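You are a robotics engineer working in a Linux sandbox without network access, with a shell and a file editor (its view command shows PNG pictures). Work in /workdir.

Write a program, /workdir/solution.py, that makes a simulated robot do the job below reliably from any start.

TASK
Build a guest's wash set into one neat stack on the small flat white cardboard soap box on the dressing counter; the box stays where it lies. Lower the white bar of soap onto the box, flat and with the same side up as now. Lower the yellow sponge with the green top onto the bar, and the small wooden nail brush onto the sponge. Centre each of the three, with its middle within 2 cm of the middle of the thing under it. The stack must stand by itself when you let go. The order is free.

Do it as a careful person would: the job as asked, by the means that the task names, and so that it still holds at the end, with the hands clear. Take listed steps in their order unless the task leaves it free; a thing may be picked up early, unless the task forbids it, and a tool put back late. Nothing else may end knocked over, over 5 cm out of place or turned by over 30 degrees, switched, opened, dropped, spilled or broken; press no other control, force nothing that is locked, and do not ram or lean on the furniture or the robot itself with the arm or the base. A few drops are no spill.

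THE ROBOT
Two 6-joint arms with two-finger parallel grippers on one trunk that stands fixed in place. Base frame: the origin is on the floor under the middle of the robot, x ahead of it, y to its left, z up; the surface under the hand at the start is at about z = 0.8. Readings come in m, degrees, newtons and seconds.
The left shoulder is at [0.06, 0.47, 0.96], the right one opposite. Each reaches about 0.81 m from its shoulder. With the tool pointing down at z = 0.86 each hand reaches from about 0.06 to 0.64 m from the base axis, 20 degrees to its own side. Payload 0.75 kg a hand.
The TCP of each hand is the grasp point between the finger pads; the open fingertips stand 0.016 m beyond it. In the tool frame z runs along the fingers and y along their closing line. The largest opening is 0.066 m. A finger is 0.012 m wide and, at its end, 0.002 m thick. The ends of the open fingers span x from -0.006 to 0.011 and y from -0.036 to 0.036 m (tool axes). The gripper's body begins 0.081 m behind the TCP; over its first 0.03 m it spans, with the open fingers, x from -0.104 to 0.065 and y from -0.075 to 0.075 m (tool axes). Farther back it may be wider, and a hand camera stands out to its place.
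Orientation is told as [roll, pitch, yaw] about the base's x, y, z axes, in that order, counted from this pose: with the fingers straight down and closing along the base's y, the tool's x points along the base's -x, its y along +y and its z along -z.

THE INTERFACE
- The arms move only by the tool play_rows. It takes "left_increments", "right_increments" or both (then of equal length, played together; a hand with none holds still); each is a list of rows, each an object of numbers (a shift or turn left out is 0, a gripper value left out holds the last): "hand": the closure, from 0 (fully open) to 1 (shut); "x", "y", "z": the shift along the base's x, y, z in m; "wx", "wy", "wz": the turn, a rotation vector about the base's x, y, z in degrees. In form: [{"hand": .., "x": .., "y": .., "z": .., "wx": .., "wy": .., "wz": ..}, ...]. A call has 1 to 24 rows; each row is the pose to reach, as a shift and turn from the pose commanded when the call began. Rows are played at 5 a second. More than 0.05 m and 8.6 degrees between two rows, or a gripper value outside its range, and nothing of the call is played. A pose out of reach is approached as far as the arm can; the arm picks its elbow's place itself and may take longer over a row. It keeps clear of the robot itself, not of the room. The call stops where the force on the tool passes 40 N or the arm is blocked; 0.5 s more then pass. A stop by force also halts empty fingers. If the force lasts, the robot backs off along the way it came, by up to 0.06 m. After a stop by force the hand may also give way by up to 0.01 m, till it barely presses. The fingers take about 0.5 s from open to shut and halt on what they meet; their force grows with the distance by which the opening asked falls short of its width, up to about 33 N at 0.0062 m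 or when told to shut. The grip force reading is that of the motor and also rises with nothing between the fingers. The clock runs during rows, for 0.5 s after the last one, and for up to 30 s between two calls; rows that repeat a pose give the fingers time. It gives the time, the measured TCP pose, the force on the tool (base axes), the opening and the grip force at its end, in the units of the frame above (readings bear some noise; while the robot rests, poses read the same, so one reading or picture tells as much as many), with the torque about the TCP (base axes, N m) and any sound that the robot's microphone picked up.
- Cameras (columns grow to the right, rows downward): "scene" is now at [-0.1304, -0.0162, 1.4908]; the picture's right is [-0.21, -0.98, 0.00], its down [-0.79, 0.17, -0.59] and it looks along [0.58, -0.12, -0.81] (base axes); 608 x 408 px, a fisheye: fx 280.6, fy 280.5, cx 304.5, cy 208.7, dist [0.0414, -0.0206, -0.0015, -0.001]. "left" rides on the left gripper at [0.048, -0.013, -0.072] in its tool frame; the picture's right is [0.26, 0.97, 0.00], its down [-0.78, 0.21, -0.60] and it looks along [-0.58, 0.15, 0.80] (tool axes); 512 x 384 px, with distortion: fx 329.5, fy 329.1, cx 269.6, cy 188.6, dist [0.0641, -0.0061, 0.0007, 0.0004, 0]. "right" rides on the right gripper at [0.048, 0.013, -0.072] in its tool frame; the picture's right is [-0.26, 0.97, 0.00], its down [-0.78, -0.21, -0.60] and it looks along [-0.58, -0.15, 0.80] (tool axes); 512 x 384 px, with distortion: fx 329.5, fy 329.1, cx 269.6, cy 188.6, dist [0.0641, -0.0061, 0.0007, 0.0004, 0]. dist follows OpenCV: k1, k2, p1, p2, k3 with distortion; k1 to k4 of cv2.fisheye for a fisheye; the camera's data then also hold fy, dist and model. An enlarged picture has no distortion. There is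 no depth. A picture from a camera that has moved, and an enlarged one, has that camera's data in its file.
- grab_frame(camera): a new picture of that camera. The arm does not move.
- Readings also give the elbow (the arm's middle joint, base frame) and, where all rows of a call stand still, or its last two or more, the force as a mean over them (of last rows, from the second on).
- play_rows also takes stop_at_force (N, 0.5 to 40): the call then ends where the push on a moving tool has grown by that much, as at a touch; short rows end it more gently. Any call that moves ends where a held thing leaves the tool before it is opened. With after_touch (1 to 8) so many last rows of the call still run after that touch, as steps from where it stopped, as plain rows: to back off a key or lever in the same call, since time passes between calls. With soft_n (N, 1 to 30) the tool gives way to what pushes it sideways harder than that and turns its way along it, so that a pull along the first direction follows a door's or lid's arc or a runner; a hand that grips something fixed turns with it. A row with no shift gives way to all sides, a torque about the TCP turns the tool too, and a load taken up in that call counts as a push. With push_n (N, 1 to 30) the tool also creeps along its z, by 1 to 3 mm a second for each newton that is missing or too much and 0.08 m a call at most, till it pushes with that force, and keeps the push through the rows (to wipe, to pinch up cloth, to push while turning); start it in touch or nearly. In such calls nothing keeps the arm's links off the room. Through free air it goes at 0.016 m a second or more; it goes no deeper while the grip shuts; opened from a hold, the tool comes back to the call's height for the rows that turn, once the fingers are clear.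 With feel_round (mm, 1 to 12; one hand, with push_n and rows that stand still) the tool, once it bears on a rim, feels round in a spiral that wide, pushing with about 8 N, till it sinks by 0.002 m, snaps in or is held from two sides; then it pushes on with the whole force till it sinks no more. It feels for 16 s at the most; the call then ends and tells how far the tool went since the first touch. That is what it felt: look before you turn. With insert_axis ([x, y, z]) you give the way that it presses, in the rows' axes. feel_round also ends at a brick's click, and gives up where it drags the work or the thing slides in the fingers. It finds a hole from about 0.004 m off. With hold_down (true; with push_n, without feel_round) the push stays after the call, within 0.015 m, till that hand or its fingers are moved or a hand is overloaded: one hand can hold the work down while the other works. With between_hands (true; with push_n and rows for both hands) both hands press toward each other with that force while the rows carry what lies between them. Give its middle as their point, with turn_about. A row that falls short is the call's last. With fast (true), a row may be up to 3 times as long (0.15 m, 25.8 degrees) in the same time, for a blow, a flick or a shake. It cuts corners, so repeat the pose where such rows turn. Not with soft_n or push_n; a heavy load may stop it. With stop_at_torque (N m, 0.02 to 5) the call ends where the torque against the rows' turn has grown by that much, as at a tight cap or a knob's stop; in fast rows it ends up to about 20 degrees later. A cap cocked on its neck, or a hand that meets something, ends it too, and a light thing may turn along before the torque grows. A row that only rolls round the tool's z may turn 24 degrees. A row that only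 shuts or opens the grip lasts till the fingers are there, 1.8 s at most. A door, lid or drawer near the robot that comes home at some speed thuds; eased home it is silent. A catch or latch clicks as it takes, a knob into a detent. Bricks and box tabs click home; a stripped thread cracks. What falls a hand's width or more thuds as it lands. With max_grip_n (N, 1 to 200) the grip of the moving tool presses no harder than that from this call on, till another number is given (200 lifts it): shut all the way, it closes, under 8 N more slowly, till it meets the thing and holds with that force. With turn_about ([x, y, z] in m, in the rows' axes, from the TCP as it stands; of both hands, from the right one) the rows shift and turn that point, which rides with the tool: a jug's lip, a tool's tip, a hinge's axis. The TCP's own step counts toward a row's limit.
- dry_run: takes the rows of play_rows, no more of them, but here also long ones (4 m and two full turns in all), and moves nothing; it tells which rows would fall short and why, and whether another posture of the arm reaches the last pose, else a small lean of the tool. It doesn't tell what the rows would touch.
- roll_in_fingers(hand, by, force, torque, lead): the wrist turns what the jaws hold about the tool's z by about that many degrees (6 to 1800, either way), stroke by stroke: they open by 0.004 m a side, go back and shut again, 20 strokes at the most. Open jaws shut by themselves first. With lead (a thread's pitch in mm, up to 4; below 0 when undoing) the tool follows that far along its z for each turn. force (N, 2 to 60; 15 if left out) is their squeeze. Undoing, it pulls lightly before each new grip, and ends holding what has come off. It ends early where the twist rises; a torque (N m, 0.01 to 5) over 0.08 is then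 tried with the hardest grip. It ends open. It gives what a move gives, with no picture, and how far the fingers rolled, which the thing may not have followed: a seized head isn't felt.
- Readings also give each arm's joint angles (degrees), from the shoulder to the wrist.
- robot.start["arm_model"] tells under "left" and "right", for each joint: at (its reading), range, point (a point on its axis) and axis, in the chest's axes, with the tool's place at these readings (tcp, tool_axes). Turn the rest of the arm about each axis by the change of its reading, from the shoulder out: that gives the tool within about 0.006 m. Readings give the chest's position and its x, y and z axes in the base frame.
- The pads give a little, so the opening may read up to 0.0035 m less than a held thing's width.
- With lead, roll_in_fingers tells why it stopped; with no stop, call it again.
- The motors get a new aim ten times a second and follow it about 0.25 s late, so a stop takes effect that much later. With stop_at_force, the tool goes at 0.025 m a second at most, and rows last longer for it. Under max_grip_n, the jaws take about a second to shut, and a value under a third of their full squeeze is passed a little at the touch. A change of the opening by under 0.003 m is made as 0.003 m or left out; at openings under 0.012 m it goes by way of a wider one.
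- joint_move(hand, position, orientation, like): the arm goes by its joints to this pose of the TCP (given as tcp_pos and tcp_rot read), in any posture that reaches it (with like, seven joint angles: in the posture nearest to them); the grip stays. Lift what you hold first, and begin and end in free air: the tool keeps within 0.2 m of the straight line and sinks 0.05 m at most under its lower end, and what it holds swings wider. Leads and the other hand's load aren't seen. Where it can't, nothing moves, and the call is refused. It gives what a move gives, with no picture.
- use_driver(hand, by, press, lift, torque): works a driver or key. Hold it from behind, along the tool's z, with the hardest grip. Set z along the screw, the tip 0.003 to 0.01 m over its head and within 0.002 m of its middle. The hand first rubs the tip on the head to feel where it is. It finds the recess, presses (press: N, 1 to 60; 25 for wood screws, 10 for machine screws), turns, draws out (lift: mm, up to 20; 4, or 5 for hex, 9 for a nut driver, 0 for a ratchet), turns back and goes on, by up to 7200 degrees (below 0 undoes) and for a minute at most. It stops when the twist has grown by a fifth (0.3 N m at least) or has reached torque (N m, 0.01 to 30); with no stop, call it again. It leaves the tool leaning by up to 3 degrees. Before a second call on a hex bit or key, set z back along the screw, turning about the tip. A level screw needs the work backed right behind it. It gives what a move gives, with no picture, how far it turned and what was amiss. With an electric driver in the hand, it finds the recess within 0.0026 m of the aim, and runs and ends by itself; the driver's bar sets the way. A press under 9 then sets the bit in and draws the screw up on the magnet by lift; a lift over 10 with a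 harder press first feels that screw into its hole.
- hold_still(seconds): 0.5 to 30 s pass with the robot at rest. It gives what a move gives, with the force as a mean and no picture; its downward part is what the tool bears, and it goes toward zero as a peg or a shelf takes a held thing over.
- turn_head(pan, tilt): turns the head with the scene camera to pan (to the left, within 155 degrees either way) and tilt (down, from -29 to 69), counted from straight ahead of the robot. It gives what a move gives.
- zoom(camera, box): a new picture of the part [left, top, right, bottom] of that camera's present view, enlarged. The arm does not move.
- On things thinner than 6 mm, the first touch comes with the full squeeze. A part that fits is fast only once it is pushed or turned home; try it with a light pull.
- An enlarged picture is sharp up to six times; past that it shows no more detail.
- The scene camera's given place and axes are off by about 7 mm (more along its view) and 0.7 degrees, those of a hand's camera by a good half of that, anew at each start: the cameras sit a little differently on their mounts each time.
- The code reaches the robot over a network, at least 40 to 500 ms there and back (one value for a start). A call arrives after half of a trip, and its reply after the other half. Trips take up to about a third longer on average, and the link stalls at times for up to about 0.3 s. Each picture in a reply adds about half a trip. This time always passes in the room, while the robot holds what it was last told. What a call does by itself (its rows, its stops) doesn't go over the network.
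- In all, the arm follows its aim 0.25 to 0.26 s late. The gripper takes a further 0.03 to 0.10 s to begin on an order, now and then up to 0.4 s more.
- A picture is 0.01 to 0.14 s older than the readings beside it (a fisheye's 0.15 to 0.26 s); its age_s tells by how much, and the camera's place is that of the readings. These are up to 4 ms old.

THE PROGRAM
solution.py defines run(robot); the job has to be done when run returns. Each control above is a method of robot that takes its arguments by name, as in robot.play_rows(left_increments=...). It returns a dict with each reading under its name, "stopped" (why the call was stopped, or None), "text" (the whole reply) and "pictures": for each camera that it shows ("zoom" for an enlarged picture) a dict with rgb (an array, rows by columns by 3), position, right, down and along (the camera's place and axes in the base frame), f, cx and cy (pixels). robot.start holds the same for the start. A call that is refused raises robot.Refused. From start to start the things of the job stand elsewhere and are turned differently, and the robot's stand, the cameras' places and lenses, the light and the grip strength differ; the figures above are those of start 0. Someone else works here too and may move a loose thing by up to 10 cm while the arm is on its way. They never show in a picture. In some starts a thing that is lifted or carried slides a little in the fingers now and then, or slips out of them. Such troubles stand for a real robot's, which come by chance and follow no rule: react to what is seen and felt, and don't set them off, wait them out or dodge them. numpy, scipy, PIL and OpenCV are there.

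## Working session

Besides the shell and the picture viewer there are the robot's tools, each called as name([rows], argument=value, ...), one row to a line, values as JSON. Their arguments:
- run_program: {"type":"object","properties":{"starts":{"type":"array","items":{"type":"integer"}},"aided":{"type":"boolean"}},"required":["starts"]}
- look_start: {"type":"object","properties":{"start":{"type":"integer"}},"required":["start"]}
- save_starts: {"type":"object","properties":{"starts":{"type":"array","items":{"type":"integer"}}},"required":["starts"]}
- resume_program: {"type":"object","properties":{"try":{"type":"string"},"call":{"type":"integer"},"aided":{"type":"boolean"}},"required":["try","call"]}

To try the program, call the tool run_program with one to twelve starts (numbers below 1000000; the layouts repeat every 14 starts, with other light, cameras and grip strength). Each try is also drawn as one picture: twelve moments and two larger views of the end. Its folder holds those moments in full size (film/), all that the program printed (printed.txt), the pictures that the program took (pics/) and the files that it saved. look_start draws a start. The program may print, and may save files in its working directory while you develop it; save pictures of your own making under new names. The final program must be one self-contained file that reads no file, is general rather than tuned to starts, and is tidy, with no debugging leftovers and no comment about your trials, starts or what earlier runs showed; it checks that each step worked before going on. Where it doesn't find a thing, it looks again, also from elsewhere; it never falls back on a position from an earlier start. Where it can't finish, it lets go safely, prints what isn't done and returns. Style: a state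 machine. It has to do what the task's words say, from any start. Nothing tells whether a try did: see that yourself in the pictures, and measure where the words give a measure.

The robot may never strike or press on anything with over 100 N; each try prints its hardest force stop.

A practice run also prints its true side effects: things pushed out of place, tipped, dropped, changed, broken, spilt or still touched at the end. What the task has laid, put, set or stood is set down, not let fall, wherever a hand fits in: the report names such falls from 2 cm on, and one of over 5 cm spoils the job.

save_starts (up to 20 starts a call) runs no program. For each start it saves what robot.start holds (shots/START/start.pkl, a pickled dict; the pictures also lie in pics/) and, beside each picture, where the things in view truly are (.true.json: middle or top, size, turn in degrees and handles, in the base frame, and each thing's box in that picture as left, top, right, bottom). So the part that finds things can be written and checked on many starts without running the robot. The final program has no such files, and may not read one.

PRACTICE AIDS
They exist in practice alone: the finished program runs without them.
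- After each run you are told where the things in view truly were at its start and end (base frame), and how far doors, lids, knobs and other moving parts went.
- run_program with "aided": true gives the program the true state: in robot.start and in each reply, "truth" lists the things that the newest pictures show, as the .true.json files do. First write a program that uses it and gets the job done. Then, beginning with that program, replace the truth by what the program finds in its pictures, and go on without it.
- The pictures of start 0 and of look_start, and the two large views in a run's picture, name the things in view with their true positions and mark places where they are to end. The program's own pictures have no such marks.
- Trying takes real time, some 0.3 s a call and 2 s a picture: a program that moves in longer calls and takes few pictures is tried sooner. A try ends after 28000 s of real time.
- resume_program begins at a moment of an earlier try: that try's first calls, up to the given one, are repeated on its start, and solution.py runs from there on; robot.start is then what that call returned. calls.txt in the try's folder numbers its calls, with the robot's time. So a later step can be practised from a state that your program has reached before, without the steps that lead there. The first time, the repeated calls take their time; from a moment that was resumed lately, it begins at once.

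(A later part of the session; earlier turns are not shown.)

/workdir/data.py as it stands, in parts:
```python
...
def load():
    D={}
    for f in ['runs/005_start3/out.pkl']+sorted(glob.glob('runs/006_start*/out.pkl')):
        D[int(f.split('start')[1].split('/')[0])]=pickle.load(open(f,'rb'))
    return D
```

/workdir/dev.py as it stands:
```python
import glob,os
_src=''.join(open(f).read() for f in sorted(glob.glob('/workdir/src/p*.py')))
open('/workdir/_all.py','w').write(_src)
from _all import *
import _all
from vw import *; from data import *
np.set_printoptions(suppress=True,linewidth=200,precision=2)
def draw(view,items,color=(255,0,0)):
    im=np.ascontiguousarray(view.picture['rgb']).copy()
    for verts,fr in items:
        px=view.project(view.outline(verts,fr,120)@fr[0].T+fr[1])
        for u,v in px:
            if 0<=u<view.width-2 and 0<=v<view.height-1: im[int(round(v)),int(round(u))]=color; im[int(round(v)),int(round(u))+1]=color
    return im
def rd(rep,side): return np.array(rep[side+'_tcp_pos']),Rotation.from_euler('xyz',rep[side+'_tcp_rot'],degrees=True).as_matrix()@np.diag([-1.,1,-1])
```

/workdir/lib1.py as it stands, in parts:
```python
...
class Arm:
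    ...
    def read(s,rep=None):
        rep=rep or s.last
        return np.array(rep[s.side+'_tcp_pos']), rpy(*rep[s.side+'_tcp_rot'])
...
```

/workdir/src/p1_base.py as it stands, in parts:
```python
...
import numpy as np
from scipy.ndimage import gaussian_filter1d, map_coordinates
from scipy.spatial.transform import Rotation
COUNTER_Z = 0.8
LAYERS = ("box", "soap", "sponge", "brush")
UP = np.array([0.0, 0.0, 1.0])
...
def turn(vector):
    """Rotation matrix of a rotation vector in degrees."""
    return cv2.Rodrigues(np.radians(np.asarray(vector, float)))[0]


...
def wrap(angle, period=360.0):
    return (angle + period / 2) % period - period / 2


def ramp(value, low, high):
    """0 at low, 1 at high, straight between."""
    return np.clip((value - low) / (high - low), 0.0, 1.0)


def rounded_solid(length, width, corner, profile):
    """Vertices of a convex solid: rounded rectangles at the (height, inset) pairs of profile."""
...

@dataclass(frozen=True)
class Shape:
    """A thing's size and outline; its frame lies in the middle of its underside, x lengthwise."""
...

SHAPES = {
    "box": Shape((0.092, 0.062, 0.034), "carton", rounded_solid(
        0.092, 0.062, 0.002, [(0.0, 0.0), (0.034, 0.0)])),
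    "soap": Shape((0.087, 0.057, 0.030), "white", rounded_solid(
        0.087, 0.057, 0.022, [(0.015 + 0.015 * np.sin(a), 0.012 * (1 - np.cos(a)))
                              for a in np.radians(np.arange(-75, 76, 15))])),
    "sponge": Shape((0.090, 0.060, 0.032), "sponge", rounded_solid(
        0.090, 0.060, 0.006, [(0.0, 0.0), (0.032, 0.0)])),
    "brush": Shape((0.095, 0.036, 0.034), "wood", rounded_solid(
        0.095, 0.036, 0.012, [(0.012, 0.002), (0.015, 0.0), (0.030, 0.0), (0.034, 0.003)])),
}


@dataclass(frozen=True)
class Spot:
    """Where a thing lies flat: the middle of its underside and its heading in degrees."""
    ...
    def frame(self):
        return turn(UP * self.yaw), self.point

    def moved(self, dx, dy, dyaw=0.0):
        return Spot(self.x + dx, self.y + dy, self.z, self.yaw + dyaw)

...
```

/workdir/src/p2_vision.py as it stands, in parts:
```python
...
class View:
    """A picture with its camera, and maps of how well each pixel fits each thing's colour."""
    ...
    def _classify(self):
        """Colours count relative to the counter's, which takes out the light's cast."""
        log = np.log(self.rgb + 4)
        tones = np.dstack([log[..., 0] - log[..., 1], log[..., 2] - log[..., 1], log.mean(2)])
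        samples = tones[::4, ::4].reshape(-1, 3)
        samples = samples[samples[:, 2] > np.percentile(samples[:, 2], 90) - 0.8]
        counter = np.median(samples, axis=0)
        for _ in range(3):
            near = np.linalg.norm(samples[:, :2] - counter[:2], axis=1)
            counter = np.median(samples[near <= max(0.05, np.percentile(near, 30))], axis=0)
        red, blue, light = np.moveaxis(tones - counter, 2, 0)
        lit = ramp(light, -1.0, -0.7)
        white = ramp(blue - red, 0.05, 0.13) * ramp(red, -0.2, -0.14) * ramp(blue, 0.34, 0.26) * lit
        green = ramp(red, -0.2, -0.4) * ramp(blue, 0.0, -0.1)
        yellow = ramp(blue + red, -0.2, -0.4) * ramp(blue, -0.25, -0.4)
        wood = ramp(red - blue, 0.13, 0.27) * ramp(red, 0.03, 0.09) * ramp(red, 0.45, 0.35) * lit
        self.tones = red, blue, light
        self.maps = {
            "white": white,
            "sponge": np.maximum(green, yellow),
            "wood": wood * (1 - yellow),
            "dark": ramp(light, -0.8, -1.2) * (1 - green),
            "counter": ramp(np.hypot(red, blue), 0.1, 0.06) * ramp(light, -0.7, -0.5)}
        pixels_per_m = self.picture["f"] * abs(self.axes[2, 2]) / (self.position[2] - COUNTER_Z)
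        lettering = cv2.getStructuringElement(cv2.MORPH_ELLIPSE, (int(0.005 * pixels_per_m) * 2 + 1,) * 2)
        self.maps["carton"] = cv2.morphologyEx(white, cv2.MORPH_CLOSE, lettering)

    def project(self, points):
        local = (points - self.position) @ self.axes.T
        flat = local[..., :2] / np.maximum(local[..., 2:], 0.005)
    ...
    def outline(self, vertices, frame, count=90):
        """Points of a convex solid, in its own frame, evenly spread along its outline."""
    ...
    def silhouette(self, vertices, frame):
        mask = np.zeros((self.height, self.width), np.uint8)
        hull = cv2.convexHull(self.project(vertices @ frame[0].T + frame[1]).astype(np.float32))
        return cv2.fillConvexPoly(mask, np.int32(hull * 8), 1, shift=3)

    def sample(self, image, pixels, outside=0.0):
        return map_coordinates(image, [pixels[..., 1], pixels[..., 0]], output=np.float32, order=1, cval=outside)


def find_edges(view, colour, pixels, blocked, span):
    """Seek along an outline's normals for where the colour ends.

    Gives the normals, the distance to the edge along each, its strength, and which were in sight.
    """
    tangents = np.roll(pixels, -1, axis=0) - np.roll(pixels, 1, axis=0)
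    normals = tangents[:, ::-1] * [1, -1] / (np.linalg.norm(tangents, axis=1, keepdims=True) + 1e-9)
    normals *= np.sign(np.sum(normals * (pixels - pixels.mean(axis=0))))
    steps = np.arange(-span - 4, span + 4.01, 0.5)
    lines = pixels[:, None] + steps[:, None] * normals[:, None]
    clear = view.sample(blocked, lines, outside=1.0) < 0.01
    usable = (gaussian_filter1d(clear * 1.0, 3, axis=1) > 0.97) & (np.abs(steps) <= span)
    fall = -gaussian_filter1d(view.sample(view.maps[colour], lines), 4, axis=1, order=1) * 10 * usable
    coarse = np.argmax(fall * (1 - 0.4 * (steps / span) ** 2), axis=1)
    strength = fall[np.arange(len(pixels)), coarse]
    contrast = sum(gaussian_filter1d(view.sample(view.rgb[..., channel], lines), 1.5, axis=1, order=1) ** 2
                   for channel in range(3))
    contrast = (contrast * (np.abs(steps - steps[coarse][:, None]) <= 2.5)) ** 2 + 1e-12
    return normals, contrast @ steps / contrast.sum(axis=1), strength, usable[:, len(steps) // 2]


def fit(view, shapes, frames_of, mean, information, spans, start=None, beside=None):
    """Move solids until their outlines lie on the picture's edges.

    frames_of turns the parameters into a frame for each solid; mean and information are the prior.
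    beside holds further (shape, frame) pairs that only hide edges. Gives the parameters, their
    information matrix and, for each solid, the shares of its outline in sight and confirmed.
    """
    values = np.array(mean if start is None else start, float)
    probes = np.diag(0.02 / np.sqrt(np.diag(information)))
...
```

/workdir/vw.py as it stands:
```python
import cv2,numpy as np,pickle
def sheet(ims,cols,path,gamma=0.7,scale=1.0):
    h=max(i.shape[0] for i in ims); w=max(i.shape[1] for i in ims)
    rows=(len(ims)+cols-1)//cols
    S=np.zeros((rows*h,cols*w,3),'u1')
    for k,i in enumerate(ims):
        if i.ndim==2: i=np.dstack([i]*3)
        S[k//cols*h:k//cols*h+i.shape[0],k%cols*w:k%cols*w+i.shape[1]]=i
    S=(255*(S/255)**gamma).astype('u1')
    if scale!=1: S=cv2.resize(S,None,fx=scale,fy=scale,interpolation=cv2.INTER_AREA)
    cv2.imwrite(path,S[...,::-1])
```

View /workdir/v/a.png

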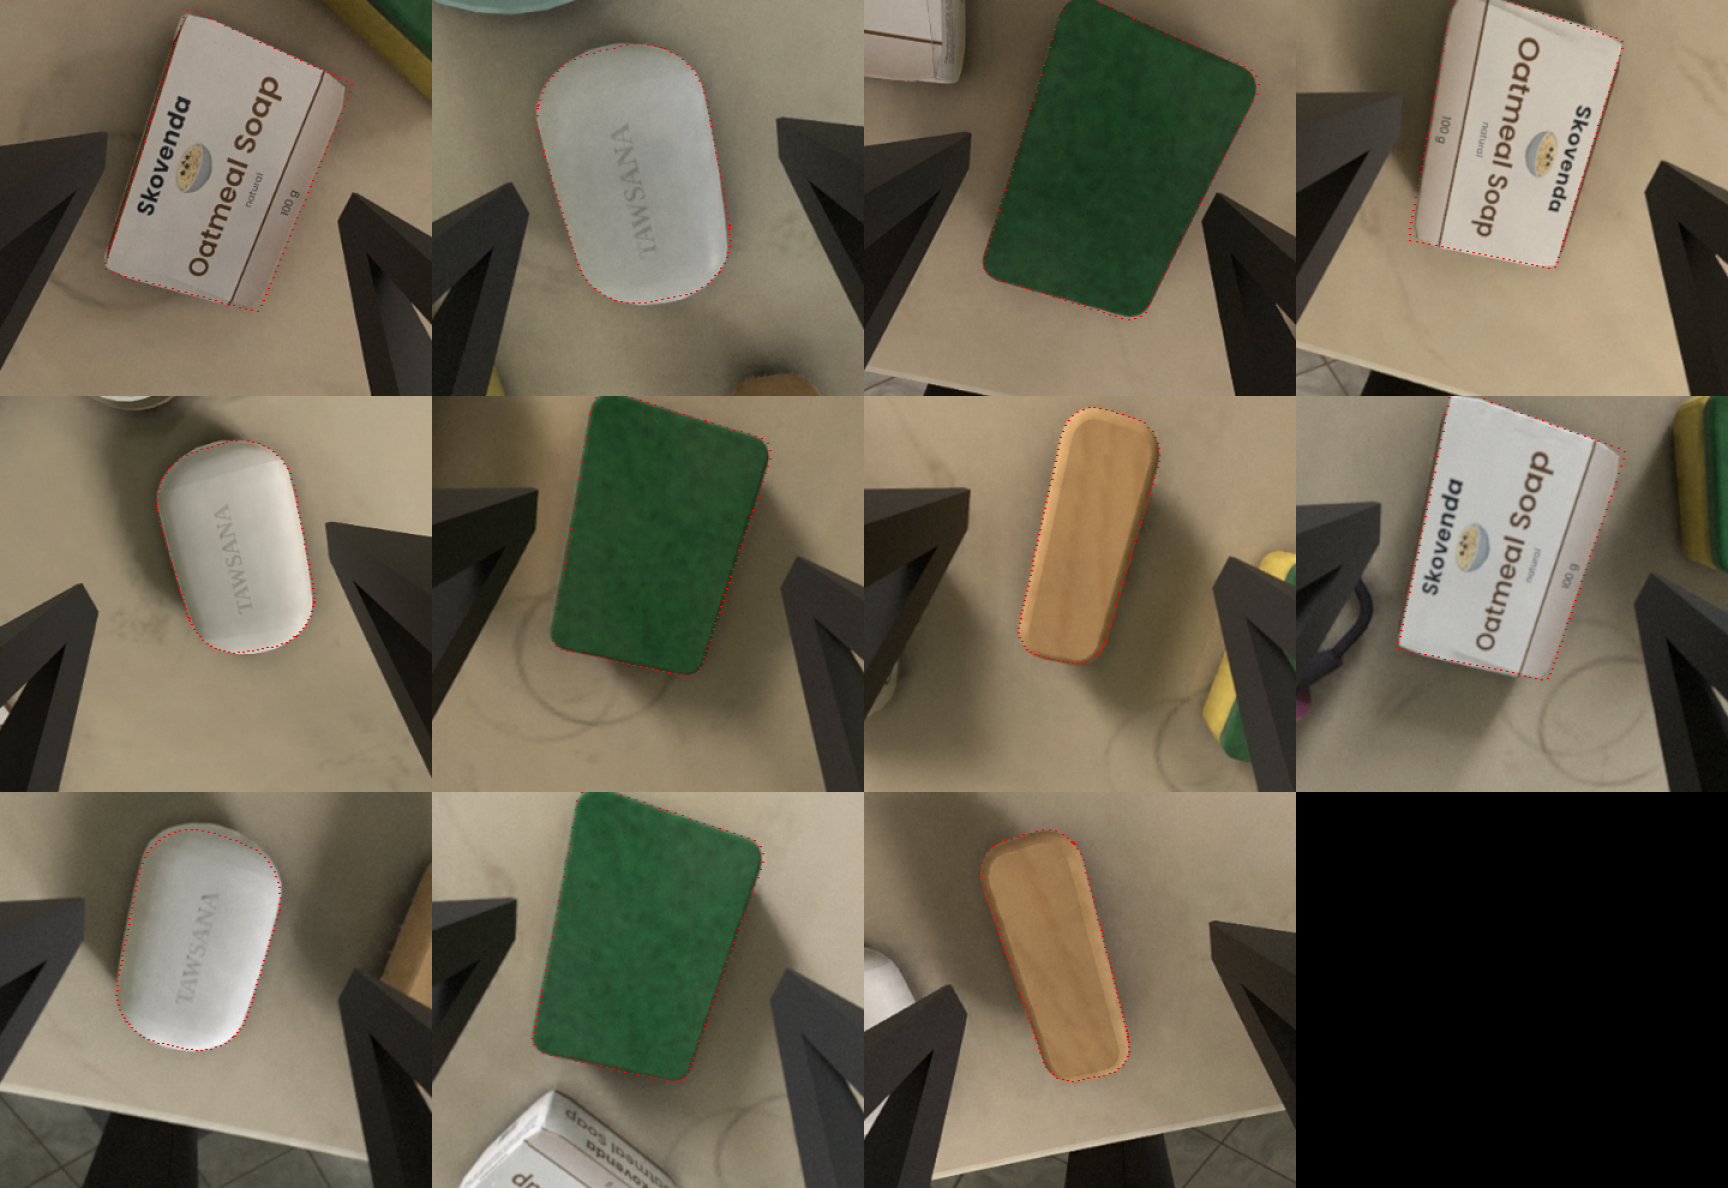

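```bash
cd /workdir; python3 - <<'EOF'
import re
s=open('src/p2_vision.py').read()
a=s.index('def find_edges'); b=s.index('def fit(')
s=s[:a]+'''def find_edges(view, colour, pixels, blocked, span):
    """Seek along an outline's normals for a sharp edge with the colour inside and not outside.

    Gives the normals, the distance to the edge along each, its strength, and which were in sight.
    """
    tangents = np.roll(pixels, -1, axis=0) - np.roll(pixels, 1, axis=0)
    normals = tangents[:, ::-1] * [1, -1] / (np.linalg.norm(tangents, axis=1, keepdims=True) + 1e-9)
    normals *= np.sign(np.sum(normals * (pixels - pixels.mean(axis=0))))
    rim = int(np.clip(np.median(np.linalg.norm(np.diff(pixels, axis=0), axis=1)) * 1.5, 3, 14))
    steps = np.arange(-span - rim - 2, span + 6.01, 0.5)
    lines = pixels[:, None] + steps[:, None] * normals[:, None]
    clear = view.sample(blocked, lines, outside=1.0) < 0.01
    usable = minimum_filter1d(clear, 13, axis=1) & (np.abs(steps) <= span)
    share = gaussian_filter1d(view.sample(view.maps[colour], lines), 2, axis=1)
    inside = maximum_filter1d(share, 2 * rim + 1, axis=1, origin=rim)
    gate = np.maximum(inside - np.roll(share, -6, axis=1), 0) * usable
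    colours = np.stack([view.sample(view.rgb[..., channel], lines) for channel in range(3)])
    contrast = np.linalg.norm(gaussian_filter1d(np.log(colours + 30), 1.5, axis=2, order=1), axis=0)
    merit = gate * np.sqrt(contrast) * (1 - 0.4 * (steps / span) ** 2)
    best = np.argmax(merit, axis=1)
    strength = (gate * ramp(contrast, 0.003, 0.012))[np.arange(len(pixels)), best]
    peak = (contrast * (np.abs(steps - steps[best][:, None]) <= 2)) ** 4 + 1e-20
    return normals, peak @ steps / peak.sum(axis=1), strength, usable[:, np.argmin(np.abs(steps))]


'''+s[b:]
s=s.replace('white = ramp(blue - red, 0.05, 0.13)','white = ramp(blue - red, 0.04, 0.12)')
open('src/p2_vision.py','w').write(s)
s=open('src/p1_base.py').read()
s=s.replace('import gaussian_filter1d, map_coordinates','import gaussian_filter1d, map_coordinates, maximum_filter1d, minimum_filter1d')
open('src/p1_base.py','w').write(s)
EOF
cat > t_shape2.py <<'EOF'
from dev import *
from scipy.optimize import least_squares
from scipy.sparse import lil_matrix
import sys
items=pickle.load(open('items.pkl','rb')); D=load()
def solid(n,q):
    q=np.array(q)/1000
    if n=='soap': return rounded_solid(q[0],q[1],q[2],[(0.015+0.015*np.sin(a),q[3]*(1-np.cos(a))) for a in np.radians(np.arange(-90,91,15))])
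    if n=='box': return rounded_solid(q[0],q[1],q[2],[(0,q[3]),(0.004,0),(0.034-q[4],0),(0.034,q[3])])
    if n=='sponge': return rounded_solid(q[0],q[1],q[2],[(0,q[3]),(0.003,0),(0.029,0),(0.032,q[3])])
    if n=='brush': return rounded_solid(q[0],q[1],q[2],[(q[4],q[3]),(q[4]+.004,0),(0.030,0),(0.034,q[3])])
Q={'soap':[87,57,24,12],'box':[92,62,4,2,4],'sponge':[94,63,7,1.5],'brush':[95,36,12,3,11]}
ims=[]
for n,q in Q.items():
    q=np.array(q,float); q0=q.copy(); its=[]
    for k,nn,pic,pos,hid,(F,p,_),x,s,p,R in items:
        if nn==n:
            v=View(pic,pos-pic['position']); v.hidden=hid
            its.append([v,(lambda x,F=F,p=p:(turn(x[3:]).T@F[0],p+turn(x[3:]).T@(F[1]-p-x[:3]))),x,np.array([.005]*3+[3]*3)])
    nh=len(its)
    for k in D:
        for e in (D[k][0],D[k][-1]):
            v=View(e['pic']); c,y=e['truth'][n]
            if e is D[k][-1] and np.abs(c-D[k][0]['truth'][n][0]).max()<.002: continue
            f=lambda x,c=c,y=y:Spot(c[0]+x[0],c[1]+x[1],.8+x[2],y+x[5]).frame
            sg=np.array([.015,.015,.004,1,1,2])
            x,_,sup=fit(v,SHAPES,lambda x:{n:f(x)},np.zeros(6),np.diag(sg**-2),(25,20,12,8,5,3))
            if sup[n].confirmed>.5: its.append([v,f,x,sg])
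    for span in (6,4,3):
        obs=[]; V=solid(n,q)
        for v,f,x,sg in its:
            fr=f(x); px=v.project(v.outline(V,fr)@fr[0].T+fr[1]); nr,m,st,ok=find_edges(v,SHAPES[n].colour,px,v.hidden,span); obs.append((px+nr*m[:,None])[ok&(st>.3)])
        def res(z):
            V=solid(n,z[:len(q)]); out=[]
            for j,(v,f,_,sg) in enumerate(its):
                x=z[len(q)+6*j:][:6]; fr=f(x*sg); P=v.project(V@fr[0].T+fr[1]); P=P[cv2.convexHull(P.astype('f4'),returnPoints=False).ravel()]
                E=np.roll(P,-1,0)-P; N=E[:,::-1]*[1,-1]/np.linalg.norm(E,axis=1)[:,None]
                out+=[((obs[j][:,None]-P)*N).sum(2).max(1)/1.0,x*0.5]
            return np.concatenate(out+[(z[:len(q)]-q0)/3])
        z=np.r_[q,np.ravel([i[2]/i[3] for i in its])]; S=lil_matrix((len(res(z)),len(z))); S[:,:len(q)]=1; r=0
        for j in range(len(its)): S[r:r+len(obs[j])+6,len(q)+6*j:len(q)+6*j+6]=1; r+=len(obs[j])+6
        sol=least_squares(res,z,loss='soft_l1',f_scale=.7,jac_sparsity=S,x_scale='jac',max_nfev=25,diff_step=1e-3)
        q=sol.x[:len(q)]
        for j,i in enumerate(its): i[2]=sol.x[len(q)+6*j:][:6]*i[3]
    X=np.array([i[2] for i in its[:nh]])
    print(n,q,'med res',np.median(np.abs(sol.fun)).round(2),'n obs',np.mean([len(o) for o in obs]).round(),'mean t',X.mean(0)[:3]*1000,'sd',X.std(0)[:3]*1000,X.std(0)[3:],'scene dz',np.mean([i[2][2] for i in its[nh:]])*1000)
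    ims+=[draw(v,[(solid(n,q),f(x))])[:330,80:440] for v,f,x,_ in its[:nh][5::9][:3]]
    v,f,x,_=its[-1]; u,w=v.project(f(x)[1]+[0,0,.015]).astype(int); ims.append(cv2.resize(draw(v,[(solid(n,q),f(x))])[w-55:w+55,u-60:u+60],None,fx=3,fy=3,interpolation=0))
sheet(ims,4,'v/a.png',0.9,1.0)
EOF
time python3 t_shape2.py
```

```text
soap [88.   55.69 23.14 11.16] med res 0.37 n obs 88.0 mean t [-0.05 -3.13 -0.52] sd [9.27 6.63 3.3 ] [5.34 4.9  2.17] scene dz -4.649808905167421
box [91.63 60.05  7.8   2.5   3.18] med res 0.23 n obs 86.0 mean t [ 0.14 -2.98  0.98] sd [2.88 3.83 2.25] [2.16 2.1  2.32] scene dz 1.5311522455633801
sponge [93.96 63.85  7.47  1.56] med res 0.16 n obs 87.0 mean t [-0.7  -0.54 -3.84] sd [2.03 3.31 2.26] [2.33 2.36 2.18] scene dz 3.6412974037588293
brush [92.16 34.79 11.76  2.37  8.58] med res 0.16 n obs 89.0 mean t [ 0.2  -1.76 -4.01] sd [2.28 5.39 2.11] [1.81 2.35 2.83] scene dz -2.681455950906528
real	0m23.272s
user	0m22.809s
sys	0m0.652s
```

View /workdir/v/a.png

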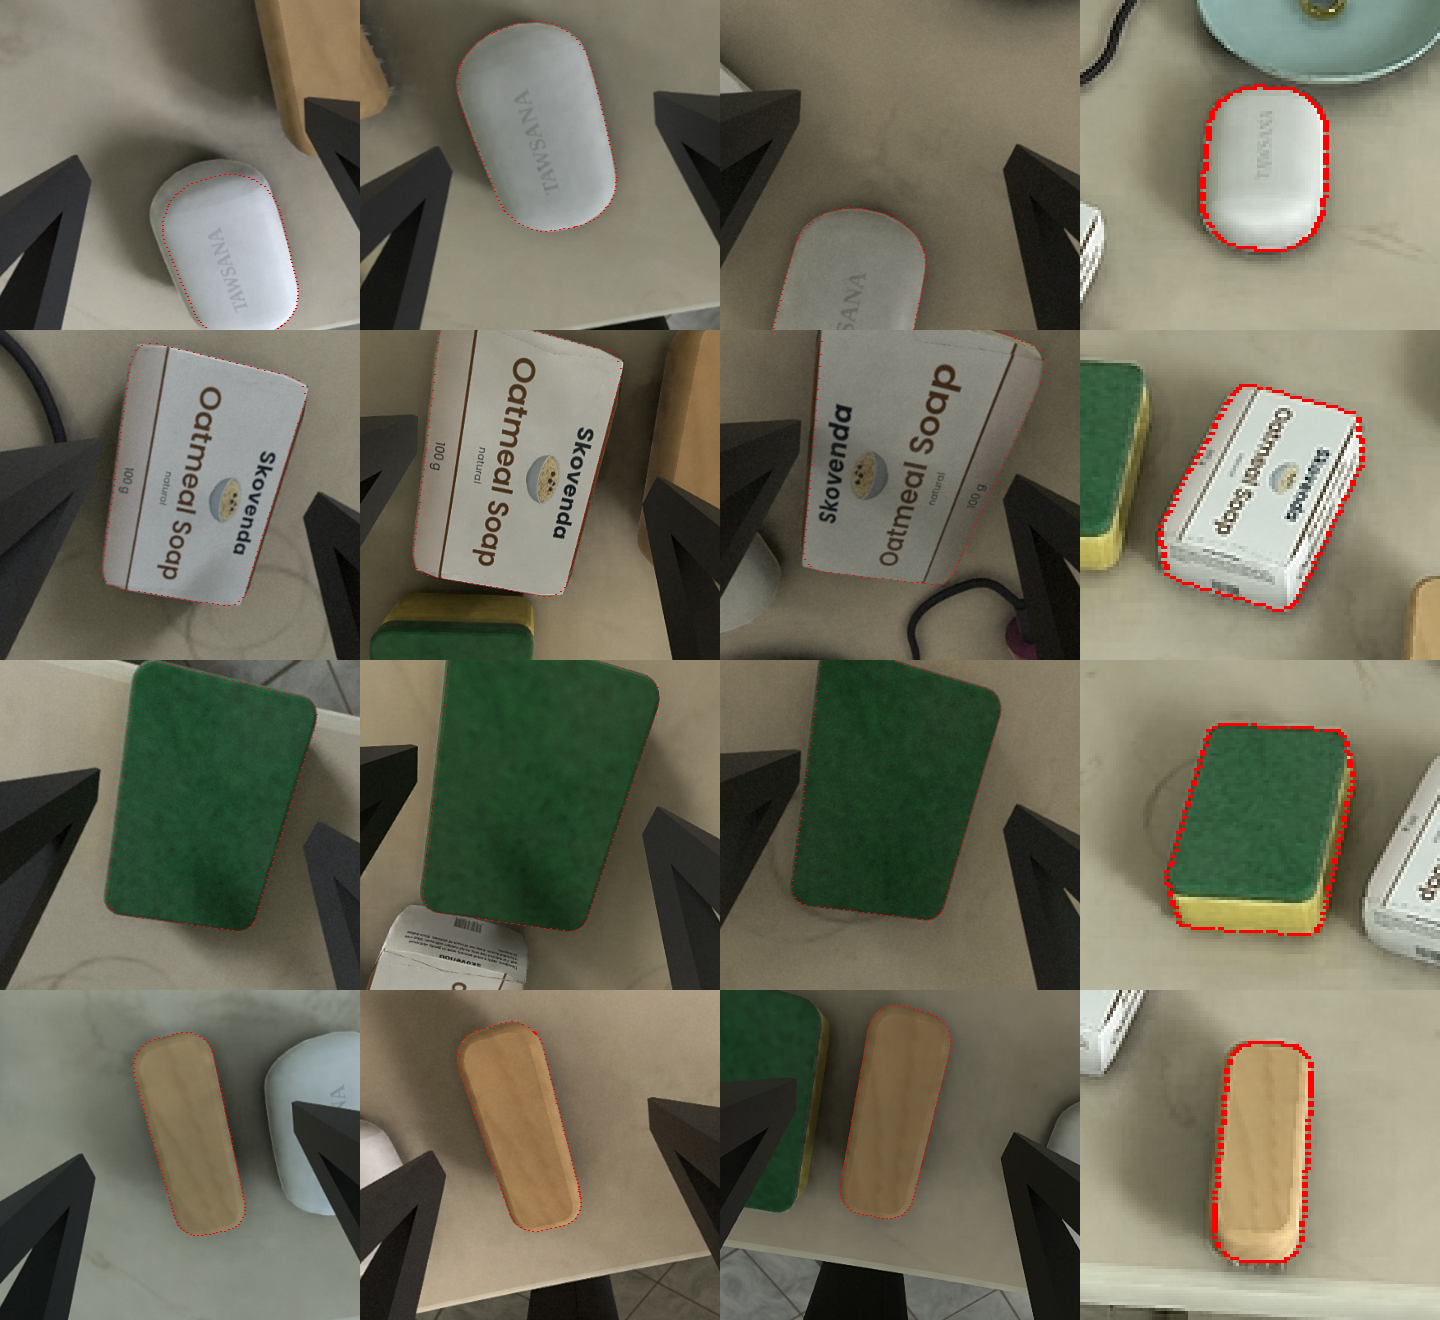

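```bash
cd /workdir; python3 - <<'EOF'
s=open('src/p1_base.py').read()
a=s.index('SHAPES = {'); b=s.index('@dataclass(frozen=True)\nclass Spot')
s=s[:a]+'''SHAPES = {
    "box": Shape((0.092, 0.062, 0.034), "carton", rounded_solid(
        0.092, 0.061, 0.007, [(0.0, 0.0025), (0.004, 0.0), (0.031, 0.0), (0.034, 0.0025)])),
    "soap": Shape((0.087, 0.057, 0.030), "white", rounded_solid(
        0.088, 0.0565, 0.024, [(0.015 + 0.015 * np.sin(a), 0.011 * (1 - np.cos(a)))
                               for a in np.radians(np.arange(-90, 91, 15))])),
    "sponge": Shape((0.096, 0.066, 0.032), "sponge", rounded_solid(
        0.096, 0.0655, 0.0075, [(0.0, 0.0015), (0.003, 0.0), (0.029, 0.0), (0.032, 0.0015)])),
    "brush": Shape((0.095, 0.036, 0.034), "wood", rounded_solid(
        0.095, 0.036, 0.012, [(0.010, 0.0025), (0.014, 0.0), (0.030, 0.0), (0.034, 0.0025)])),
}


'''+s[b:]
open('src/p1_base.py','w').write(s)
s=open('src/p2_vision.py').read()
s=s.replace('''        self.maps["carton"] = cv2.morphologyEx(white, cv2.MORPH_CLOSE, lettering)
''','''        self.maps["carton"] = cv2.morphologyEx(white, cv2.MORPH_CLOSE, lettering)
        ink = ramp(cv2.morphologyEx(light, cv2.MORPH_BLACKHAT, lettering), 0.1, 0.25)
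        self.maps["print"] = cv2.dilate(ink, lettering)
''')
open('src/p2_vision.py','w').write(s)
EOF
cat > src/p3_survey.py <<'EOF'

# ------------------------------------------------------------------------------------ survey

CELL = 0.0025
GRID_X = np.arange(0.2, 0.7, CELL)
GRID_Y = np.arange(-0.4, 0.5, CELL)


def from_above(view, image, z):
    """An image of a view, laid out on the level plane at z: rows along x, columns along y."""
    plane = np.stack(np.broadcast_arrays(GRID_X[:, None], GRID_Y[None, :], z), axis=-1)
    return view.sample(image, view.project(plane))


def regions(view, things):
    """The pixels in which each thing should show, given those in front of it."""
    order = sorted(things, key=lambda name: (round(things[name].z, 2), -things[name].x))
    labels = np.full((view.height, view.width), -1)
    for index, name in enumerate(order):
        labels[view.silhouette(SHAPES[name].vertices, things[name].frame) > 0] = index
    return {name: (labels == index) & (view.hidden == 0) for index, name in enumerate(order)}


def colour_match(view, name, region):
    """How well a region has a thing's colour, from 0 to 1; lettering speaks against the soap."""
    if not region.any():
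        return 0.0
    match = view.maps[SHAPES[name].colour][region].mean()
    return float(match - (inked(view, region) if name == "soap" else 0.0))


def inked(view, region):
    core = cv2.erode(region.astype(np.uint8), np.ones((int(np.sqrt(region.sum()) / 3) + 1,) * 2)) > 0
    return float(view.maps["print"][core].mean()) if core.any() else 0.0


def carried(group, origin, target):
    """A group of things after the rigid move that takes the spot origin to target."""
    rotation = turn(UP * (target.yaw - origin.yaw))
    return {name: Spot(*(rotation @ (spot.point - origin.point) + target.point), spot.yaw + target.yaw - origin.yaw)
            for name, spot in group.items()}


def candidates(view, group, count=3):
    """The likeliest places of a pile of things, by matching its outline all over the counter."""
    base = next(iter(group.values()))
    level = (COUNTER_Z + max(spot.z + SHAPES[name].size[2] for name, spot in group.items())) / 2
    ray = base.point - view.position
    maps = {name: from_above(view, view.maps[SHAPES[name].colour] * (1 - view.hidden), level) for name in group}
    yaws = np.arange(0, 180 if len(group) == 1 else 360, 15) + base.yaw
    scores = []
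    for yaw in yaws:
        labels = np.zeros((97, 97), np.uint8)
        for index, (name, spot) in enumerate(carried(group, base, Spot(0, 0, base.z, yaw)).items(), 1):
            points = SHAPES[name].vertices @ spot.frame[0].T + spot.point
            flat = (points + np.outer(level - points[:, 2], ray / ray[2]))[:, 1::-1] / CELL + 48
            cv2.fillConvexPoly(labels, np.int32(cv2.convexHull(flat.astype(np.float32)) * 8), index, shift=3)
        score = 0
        for index, name in enumerate(group, 1):
            inside = np.float32(labels == index)
            ring = cv2.dilate(inside, np.ones((7, 7))) * (labels == 0)
            score = score + cv2.filter2D(maps[name], -1, inside - 2 * ring, borderType=cv2.BORDER_CONSTANT)
        scores.append(score / np.count_nonzero(labels))
    best, turned = np.max(scores, axis=0), np.argmax(scores, axis=0)
    for _ in range(count):
        row, column = np.unravel_index(np.argmax(best), best.shape)
        if best[row, column] < 0.25:
            return
        yield carried(group, base, Spot(GRID_X[row], GRID_Y[column], base.z, yaws[turned[row, column]]))
        cv2.circle(best, (int(column), int(row)), 16, 0, -1)


def refine(view, group, spans):
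    """Fit a pile of things to a view, first as one body, then each by itself."""
    base = next(iter(group.values()))

    def together(values):
        return carried(group, base, base.moved(*values))

    def singly(values):
        return {name: spot.moved(*change) for (name, spot), change in zip(group.items(), values.reshape(-1, 3))}

    for spots_of, sigmas in ((together, [0.01, 0.01, 10]), (singly, [0.003, 0.003, 3] * len(group))):
        values, _, support = fit(view, SHAPES, lambda v: {name: spot.frame for name, spot in spots_of(v).items()},
                                 np.zeros(len(sigmas)), np.diag(np.power(sigmas, -2.0)), spans)
        group = spots_of(values)
    return group, support


def locate(view, group):
    """Find a pile of things (bottom first) on the counter; None where nothing fits."""
    best, best_quality = None, 0.55
    for guess in candidates(view, group):
        found, support = refine(view, guess, (8, 5, 3, 3))
        shown = regions(view, found)
        top = list(found)[-1]
        areas = [shown[name].sum() + 1 for name in found]
        match = np.average([colour_match(view, name, shown[name]) for name in found], weights=areas)
        quality = (min(match, colour_match(view, top, shown[top])) + support[top].confirmed) / 2
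        if top == "box":
            quality -= 0.5 * (1 - ramp(inked(view, shown[top]), 0.1, 0.4))
        locate.log.append((tuple(found), round(float(quality), 2), round(float(match), 2), round(float(support[top].confirmed), 2), round(inked(view, shown[top]), 2)))
        if quality > best_quality and support[top].in_sight > 0.3:
            best, best_quality = found, quality
    return best
locate.log = []


def rests_on(spot, name, below):
    """Whether a spot's middle is over the top of the named thing at the spot below."""
    local = (spot.point - below.point) @ below.frame[0]
    return bool(np.all(np.abs(local[:2]) < np.array(SHAPES[name].size[:2]) / 2))


def interpret(view, pile):
    """Where the four things are, given that the stack may be the expected pile or a lower part of it."""
    hidden, best, best_area = view.hidden, {}, 0.0
    for height in range(len(pile), 0, -1):
        view.hidden = hidden
        things = locate(view, {name: pile[name] for name in LAYERS[:height]})
        if things is None or not all(rests_on(things[upper], lower, things[lower])
                                     for lower, upper in zip(LAYERS, LAYERS[1:height])):
            continue
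        for name in LAYERS[height:]:
            view.hidden = hidden | np.any(list(regions(view, things).values()), axis=0) | view.hidden
            loose = locate(view, {name: Spot(0.42, 0.0, COUNTER_Z, 0.0)})
            if loose and not rests_on(loose[name], "box", things["box"]):
                things.update(loose)
        view.hidden = hidden
        area = sum(region.sum() * (2 * colour_match(view, name, region) - 1)
                   for name, region in regions(view, things).items())
        if (len(things), area) > (len(best), best_area):
            best, best_area = things, area
    view.hidden = hidden
    return best


def free_distance(view, things):
    """For each cell of the counter, how far it is to its edge or to anything but the four things."""
    light = from_above(view, view.tones[2], COUNTER_Z)
    bare = from_above(view, view.maps["counter"], COUNTER_Z) > 0.5
    covered = np.any(list(regions(view, things).values()), axis=0)
    covered = cv2.dilate(from_above(view, np.float32(covered), COUNTER_Z), np.ones((9, 9))) > 0
    free = bare | covered
    free[:front_edge(light, things) + 1] = False
    free = cv2.morphologyEx(free.astype(np.uint8), cv2.MORPH_OPEN, np.ones((3, 3)))
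    return cv2.distanceTransform(np.pad(free, 1), cv2.DIST_L2, 5)[1:-1, 1:-1] * CELL


def front_edge(light, things):
    """The grid row of the counter's front edge: the farthest long line before the nearest thing."""
    steps = np.abs(gaussian_filter1d(light, 1, axis=0, order=1))
    lines = np.median(maximum_filter1d(steps, 5, axis=0)[:, np.abs(GRID_Y) < 0.25], axis=1)
    lines[GRID_X > min(spot.x for spot in things.values())] = 0
    return int(np.flatnonzero(lines >= min(0.02, lines.max()))[-1])

EOF
cat > t_survey.py <<'EOF'
from dev import *
import time
D=load(); ims=[]
for k in D:
    for e in (D[k][0],):
        t=time.process_time(); v=View(e['pic']); locate.log.clear()
        T=interpret(v,{'box':Spot(.45,.1,.8,0)}); t=time.process_time()-t
        err={n:np.r_[(s.point-e['truth'][n][0])[:2]*1000,wrap(s.yaw-e['truth'][n][1],180)] for n,s in T.items()}
        m=np.mean(list(err.values()),0)
        fd=free_distance(v,T)
        print(k,round(t,1),len(T),m.round(1),np.abs(np.array(list(err.values()))-m).max(0).round(1),'edge',GRID_X[front_edge(from_above(v,v.tones[2],.8),T)].round(3),' '.join(f'{n[0][:2]}{q}' for n,q,*_ in locate.log))
        im=np.dstack([from_above(v,v.rgb[...,c],.8) for c in range(3)]); im[fd==0]*=[1,.3,.3]; im[fd>.06]*=[.8,1,.8]; ims.append(im[::-1,::-1].astype('u1'))
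print(locate.log)
sheet(ims,4,'v/a.png',0.8,1.1)
EOF
python3 t_survey.py
```

```text
3 0.3 4 [-12.1  16.8   0.1] [1.3 0.4 0.5] edge 0.273 bo0.97 bo0.05 bo0.02 so0.98 so0.78 so0.48 sp0.93 sp0.53 sp0.58 br0.97 br0.6 br0.6
1 0.3 4 [-9.5  3.9  0.1] [1.6 1.3 1. ] edge 0.278 bo0.97 bo-0.05 bo0.51 so0.94 so0.46 so0.31 sp0.92 sp0.5 sp0.5 br0.91 br0.54 br0.52
2 0.3 4 [-3.1  7.6  0.1] [1.2 0.7 0.6] edge 0.283 bo0.96 bo0.02 bo0.0 so0.97 so0.77 so0.55 sp0.91 sp0.51 sp0.55 br0.97 br0.54 br0.56
23 0.3 4 [22.4  0.   0.6] [1.7 1.6 0.4] edge 0.305 bo0.92 bo0.04 bo0.36 so0.97 so0.53 so0.55 sp0.94 sp0.53 sp0.51 br0.97 br0.55 br0.49
25 0.3 4 [-8.3 -2.1  0.9] [0.9 0.7 1.4] edge 0.278 bo0.95 bo0.01 bo0.22 so0.96 so0.52 so0.64 sp0.89 sp0.57 sp0.45 br0.96 br0.59 br0.59
26 0.3 4 [-14.7   6.3   0.7] [0.7 1.9 1.3] edge 0.378 bo0.86 bo-0.01 bo0.31 so0.94 so0.36 so0.43 sp0.84 sp0.52 sp0.43 br0.96 br0.6 br0.61
27 0.3 4 [-8.3  1.7  0.6] [2.2 0.8 1. ] edge 0.278 bo0.97 bo0.07 bo0.07 so0.98 so0.8 so0.37 sp0.93 sp0.52 sp0.5 br0.97 br0.7 br0.64
4 0.3 4 [3.6 3.7 0. ] [1.2 2.3 0.2] edge 0.335 bo0.97 bo0.06 bo0.5 so0.99 so0.77 so0.43 sp0.93 sp0.53 sp0.53 br0.97 br0.61 br0.61
5 0.3 4 [13.6  1.2 -0.1] [3.2 1.2 0.5] edge 0.295 bo0.98 bo-0.01 bo-0.16 so0.99 so0.59 so0.38 sp0.95 sp0.55 sp0.49 br0.98 br0.61 br0.61
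6 0.3 4 [-8.3  0.9 -0.2] [3.  2.3 2.2] edge 0.278 bo0.96 bo0.01 bo0.55 so0.92 so0.49 so0.28 sp0.87 sp0.45 sp0.44 br0.95 br0.58 br0.56
7 0.3 4 [-16.3   3.8  -0.1] [1.5 0.7 0.9] edge 0.268 bo0.97 bo0.03 bo0.58 so0.95 so0.6 so0.34 sp0.94 sp0.54 sp0.51 br0.96 br0.55 br0.5
[(('box',), 0.97, 0.94, 1.0, 0.55), (('box',), 0.03, 0.7, 0.37, 0.05), (('box',), 0.58, 0.77, 0.4, 0.57), (('soap',), 0.95, 0.91, 1.0, 0.0), (('soap',), 0.6, 0.69, 0.51, 0.08), (('soap',), 0.34, 0.34, 0.34, 0.26), (('sponge',), 0.94, 0.9, 0.99, 0.0), (('sponge',), 0.54, 0.7, 0.38, 0.01), (('sponge',), 0.51, 0.61, 0.41, 0.06), (('brush',), 0.96, 0.92, 1.0, 0.0), (('brush',), 0.55, 0.63, 0.48, 0.02), (('brush',), 0.5, 0.56, 0.44, 0.15)]
```

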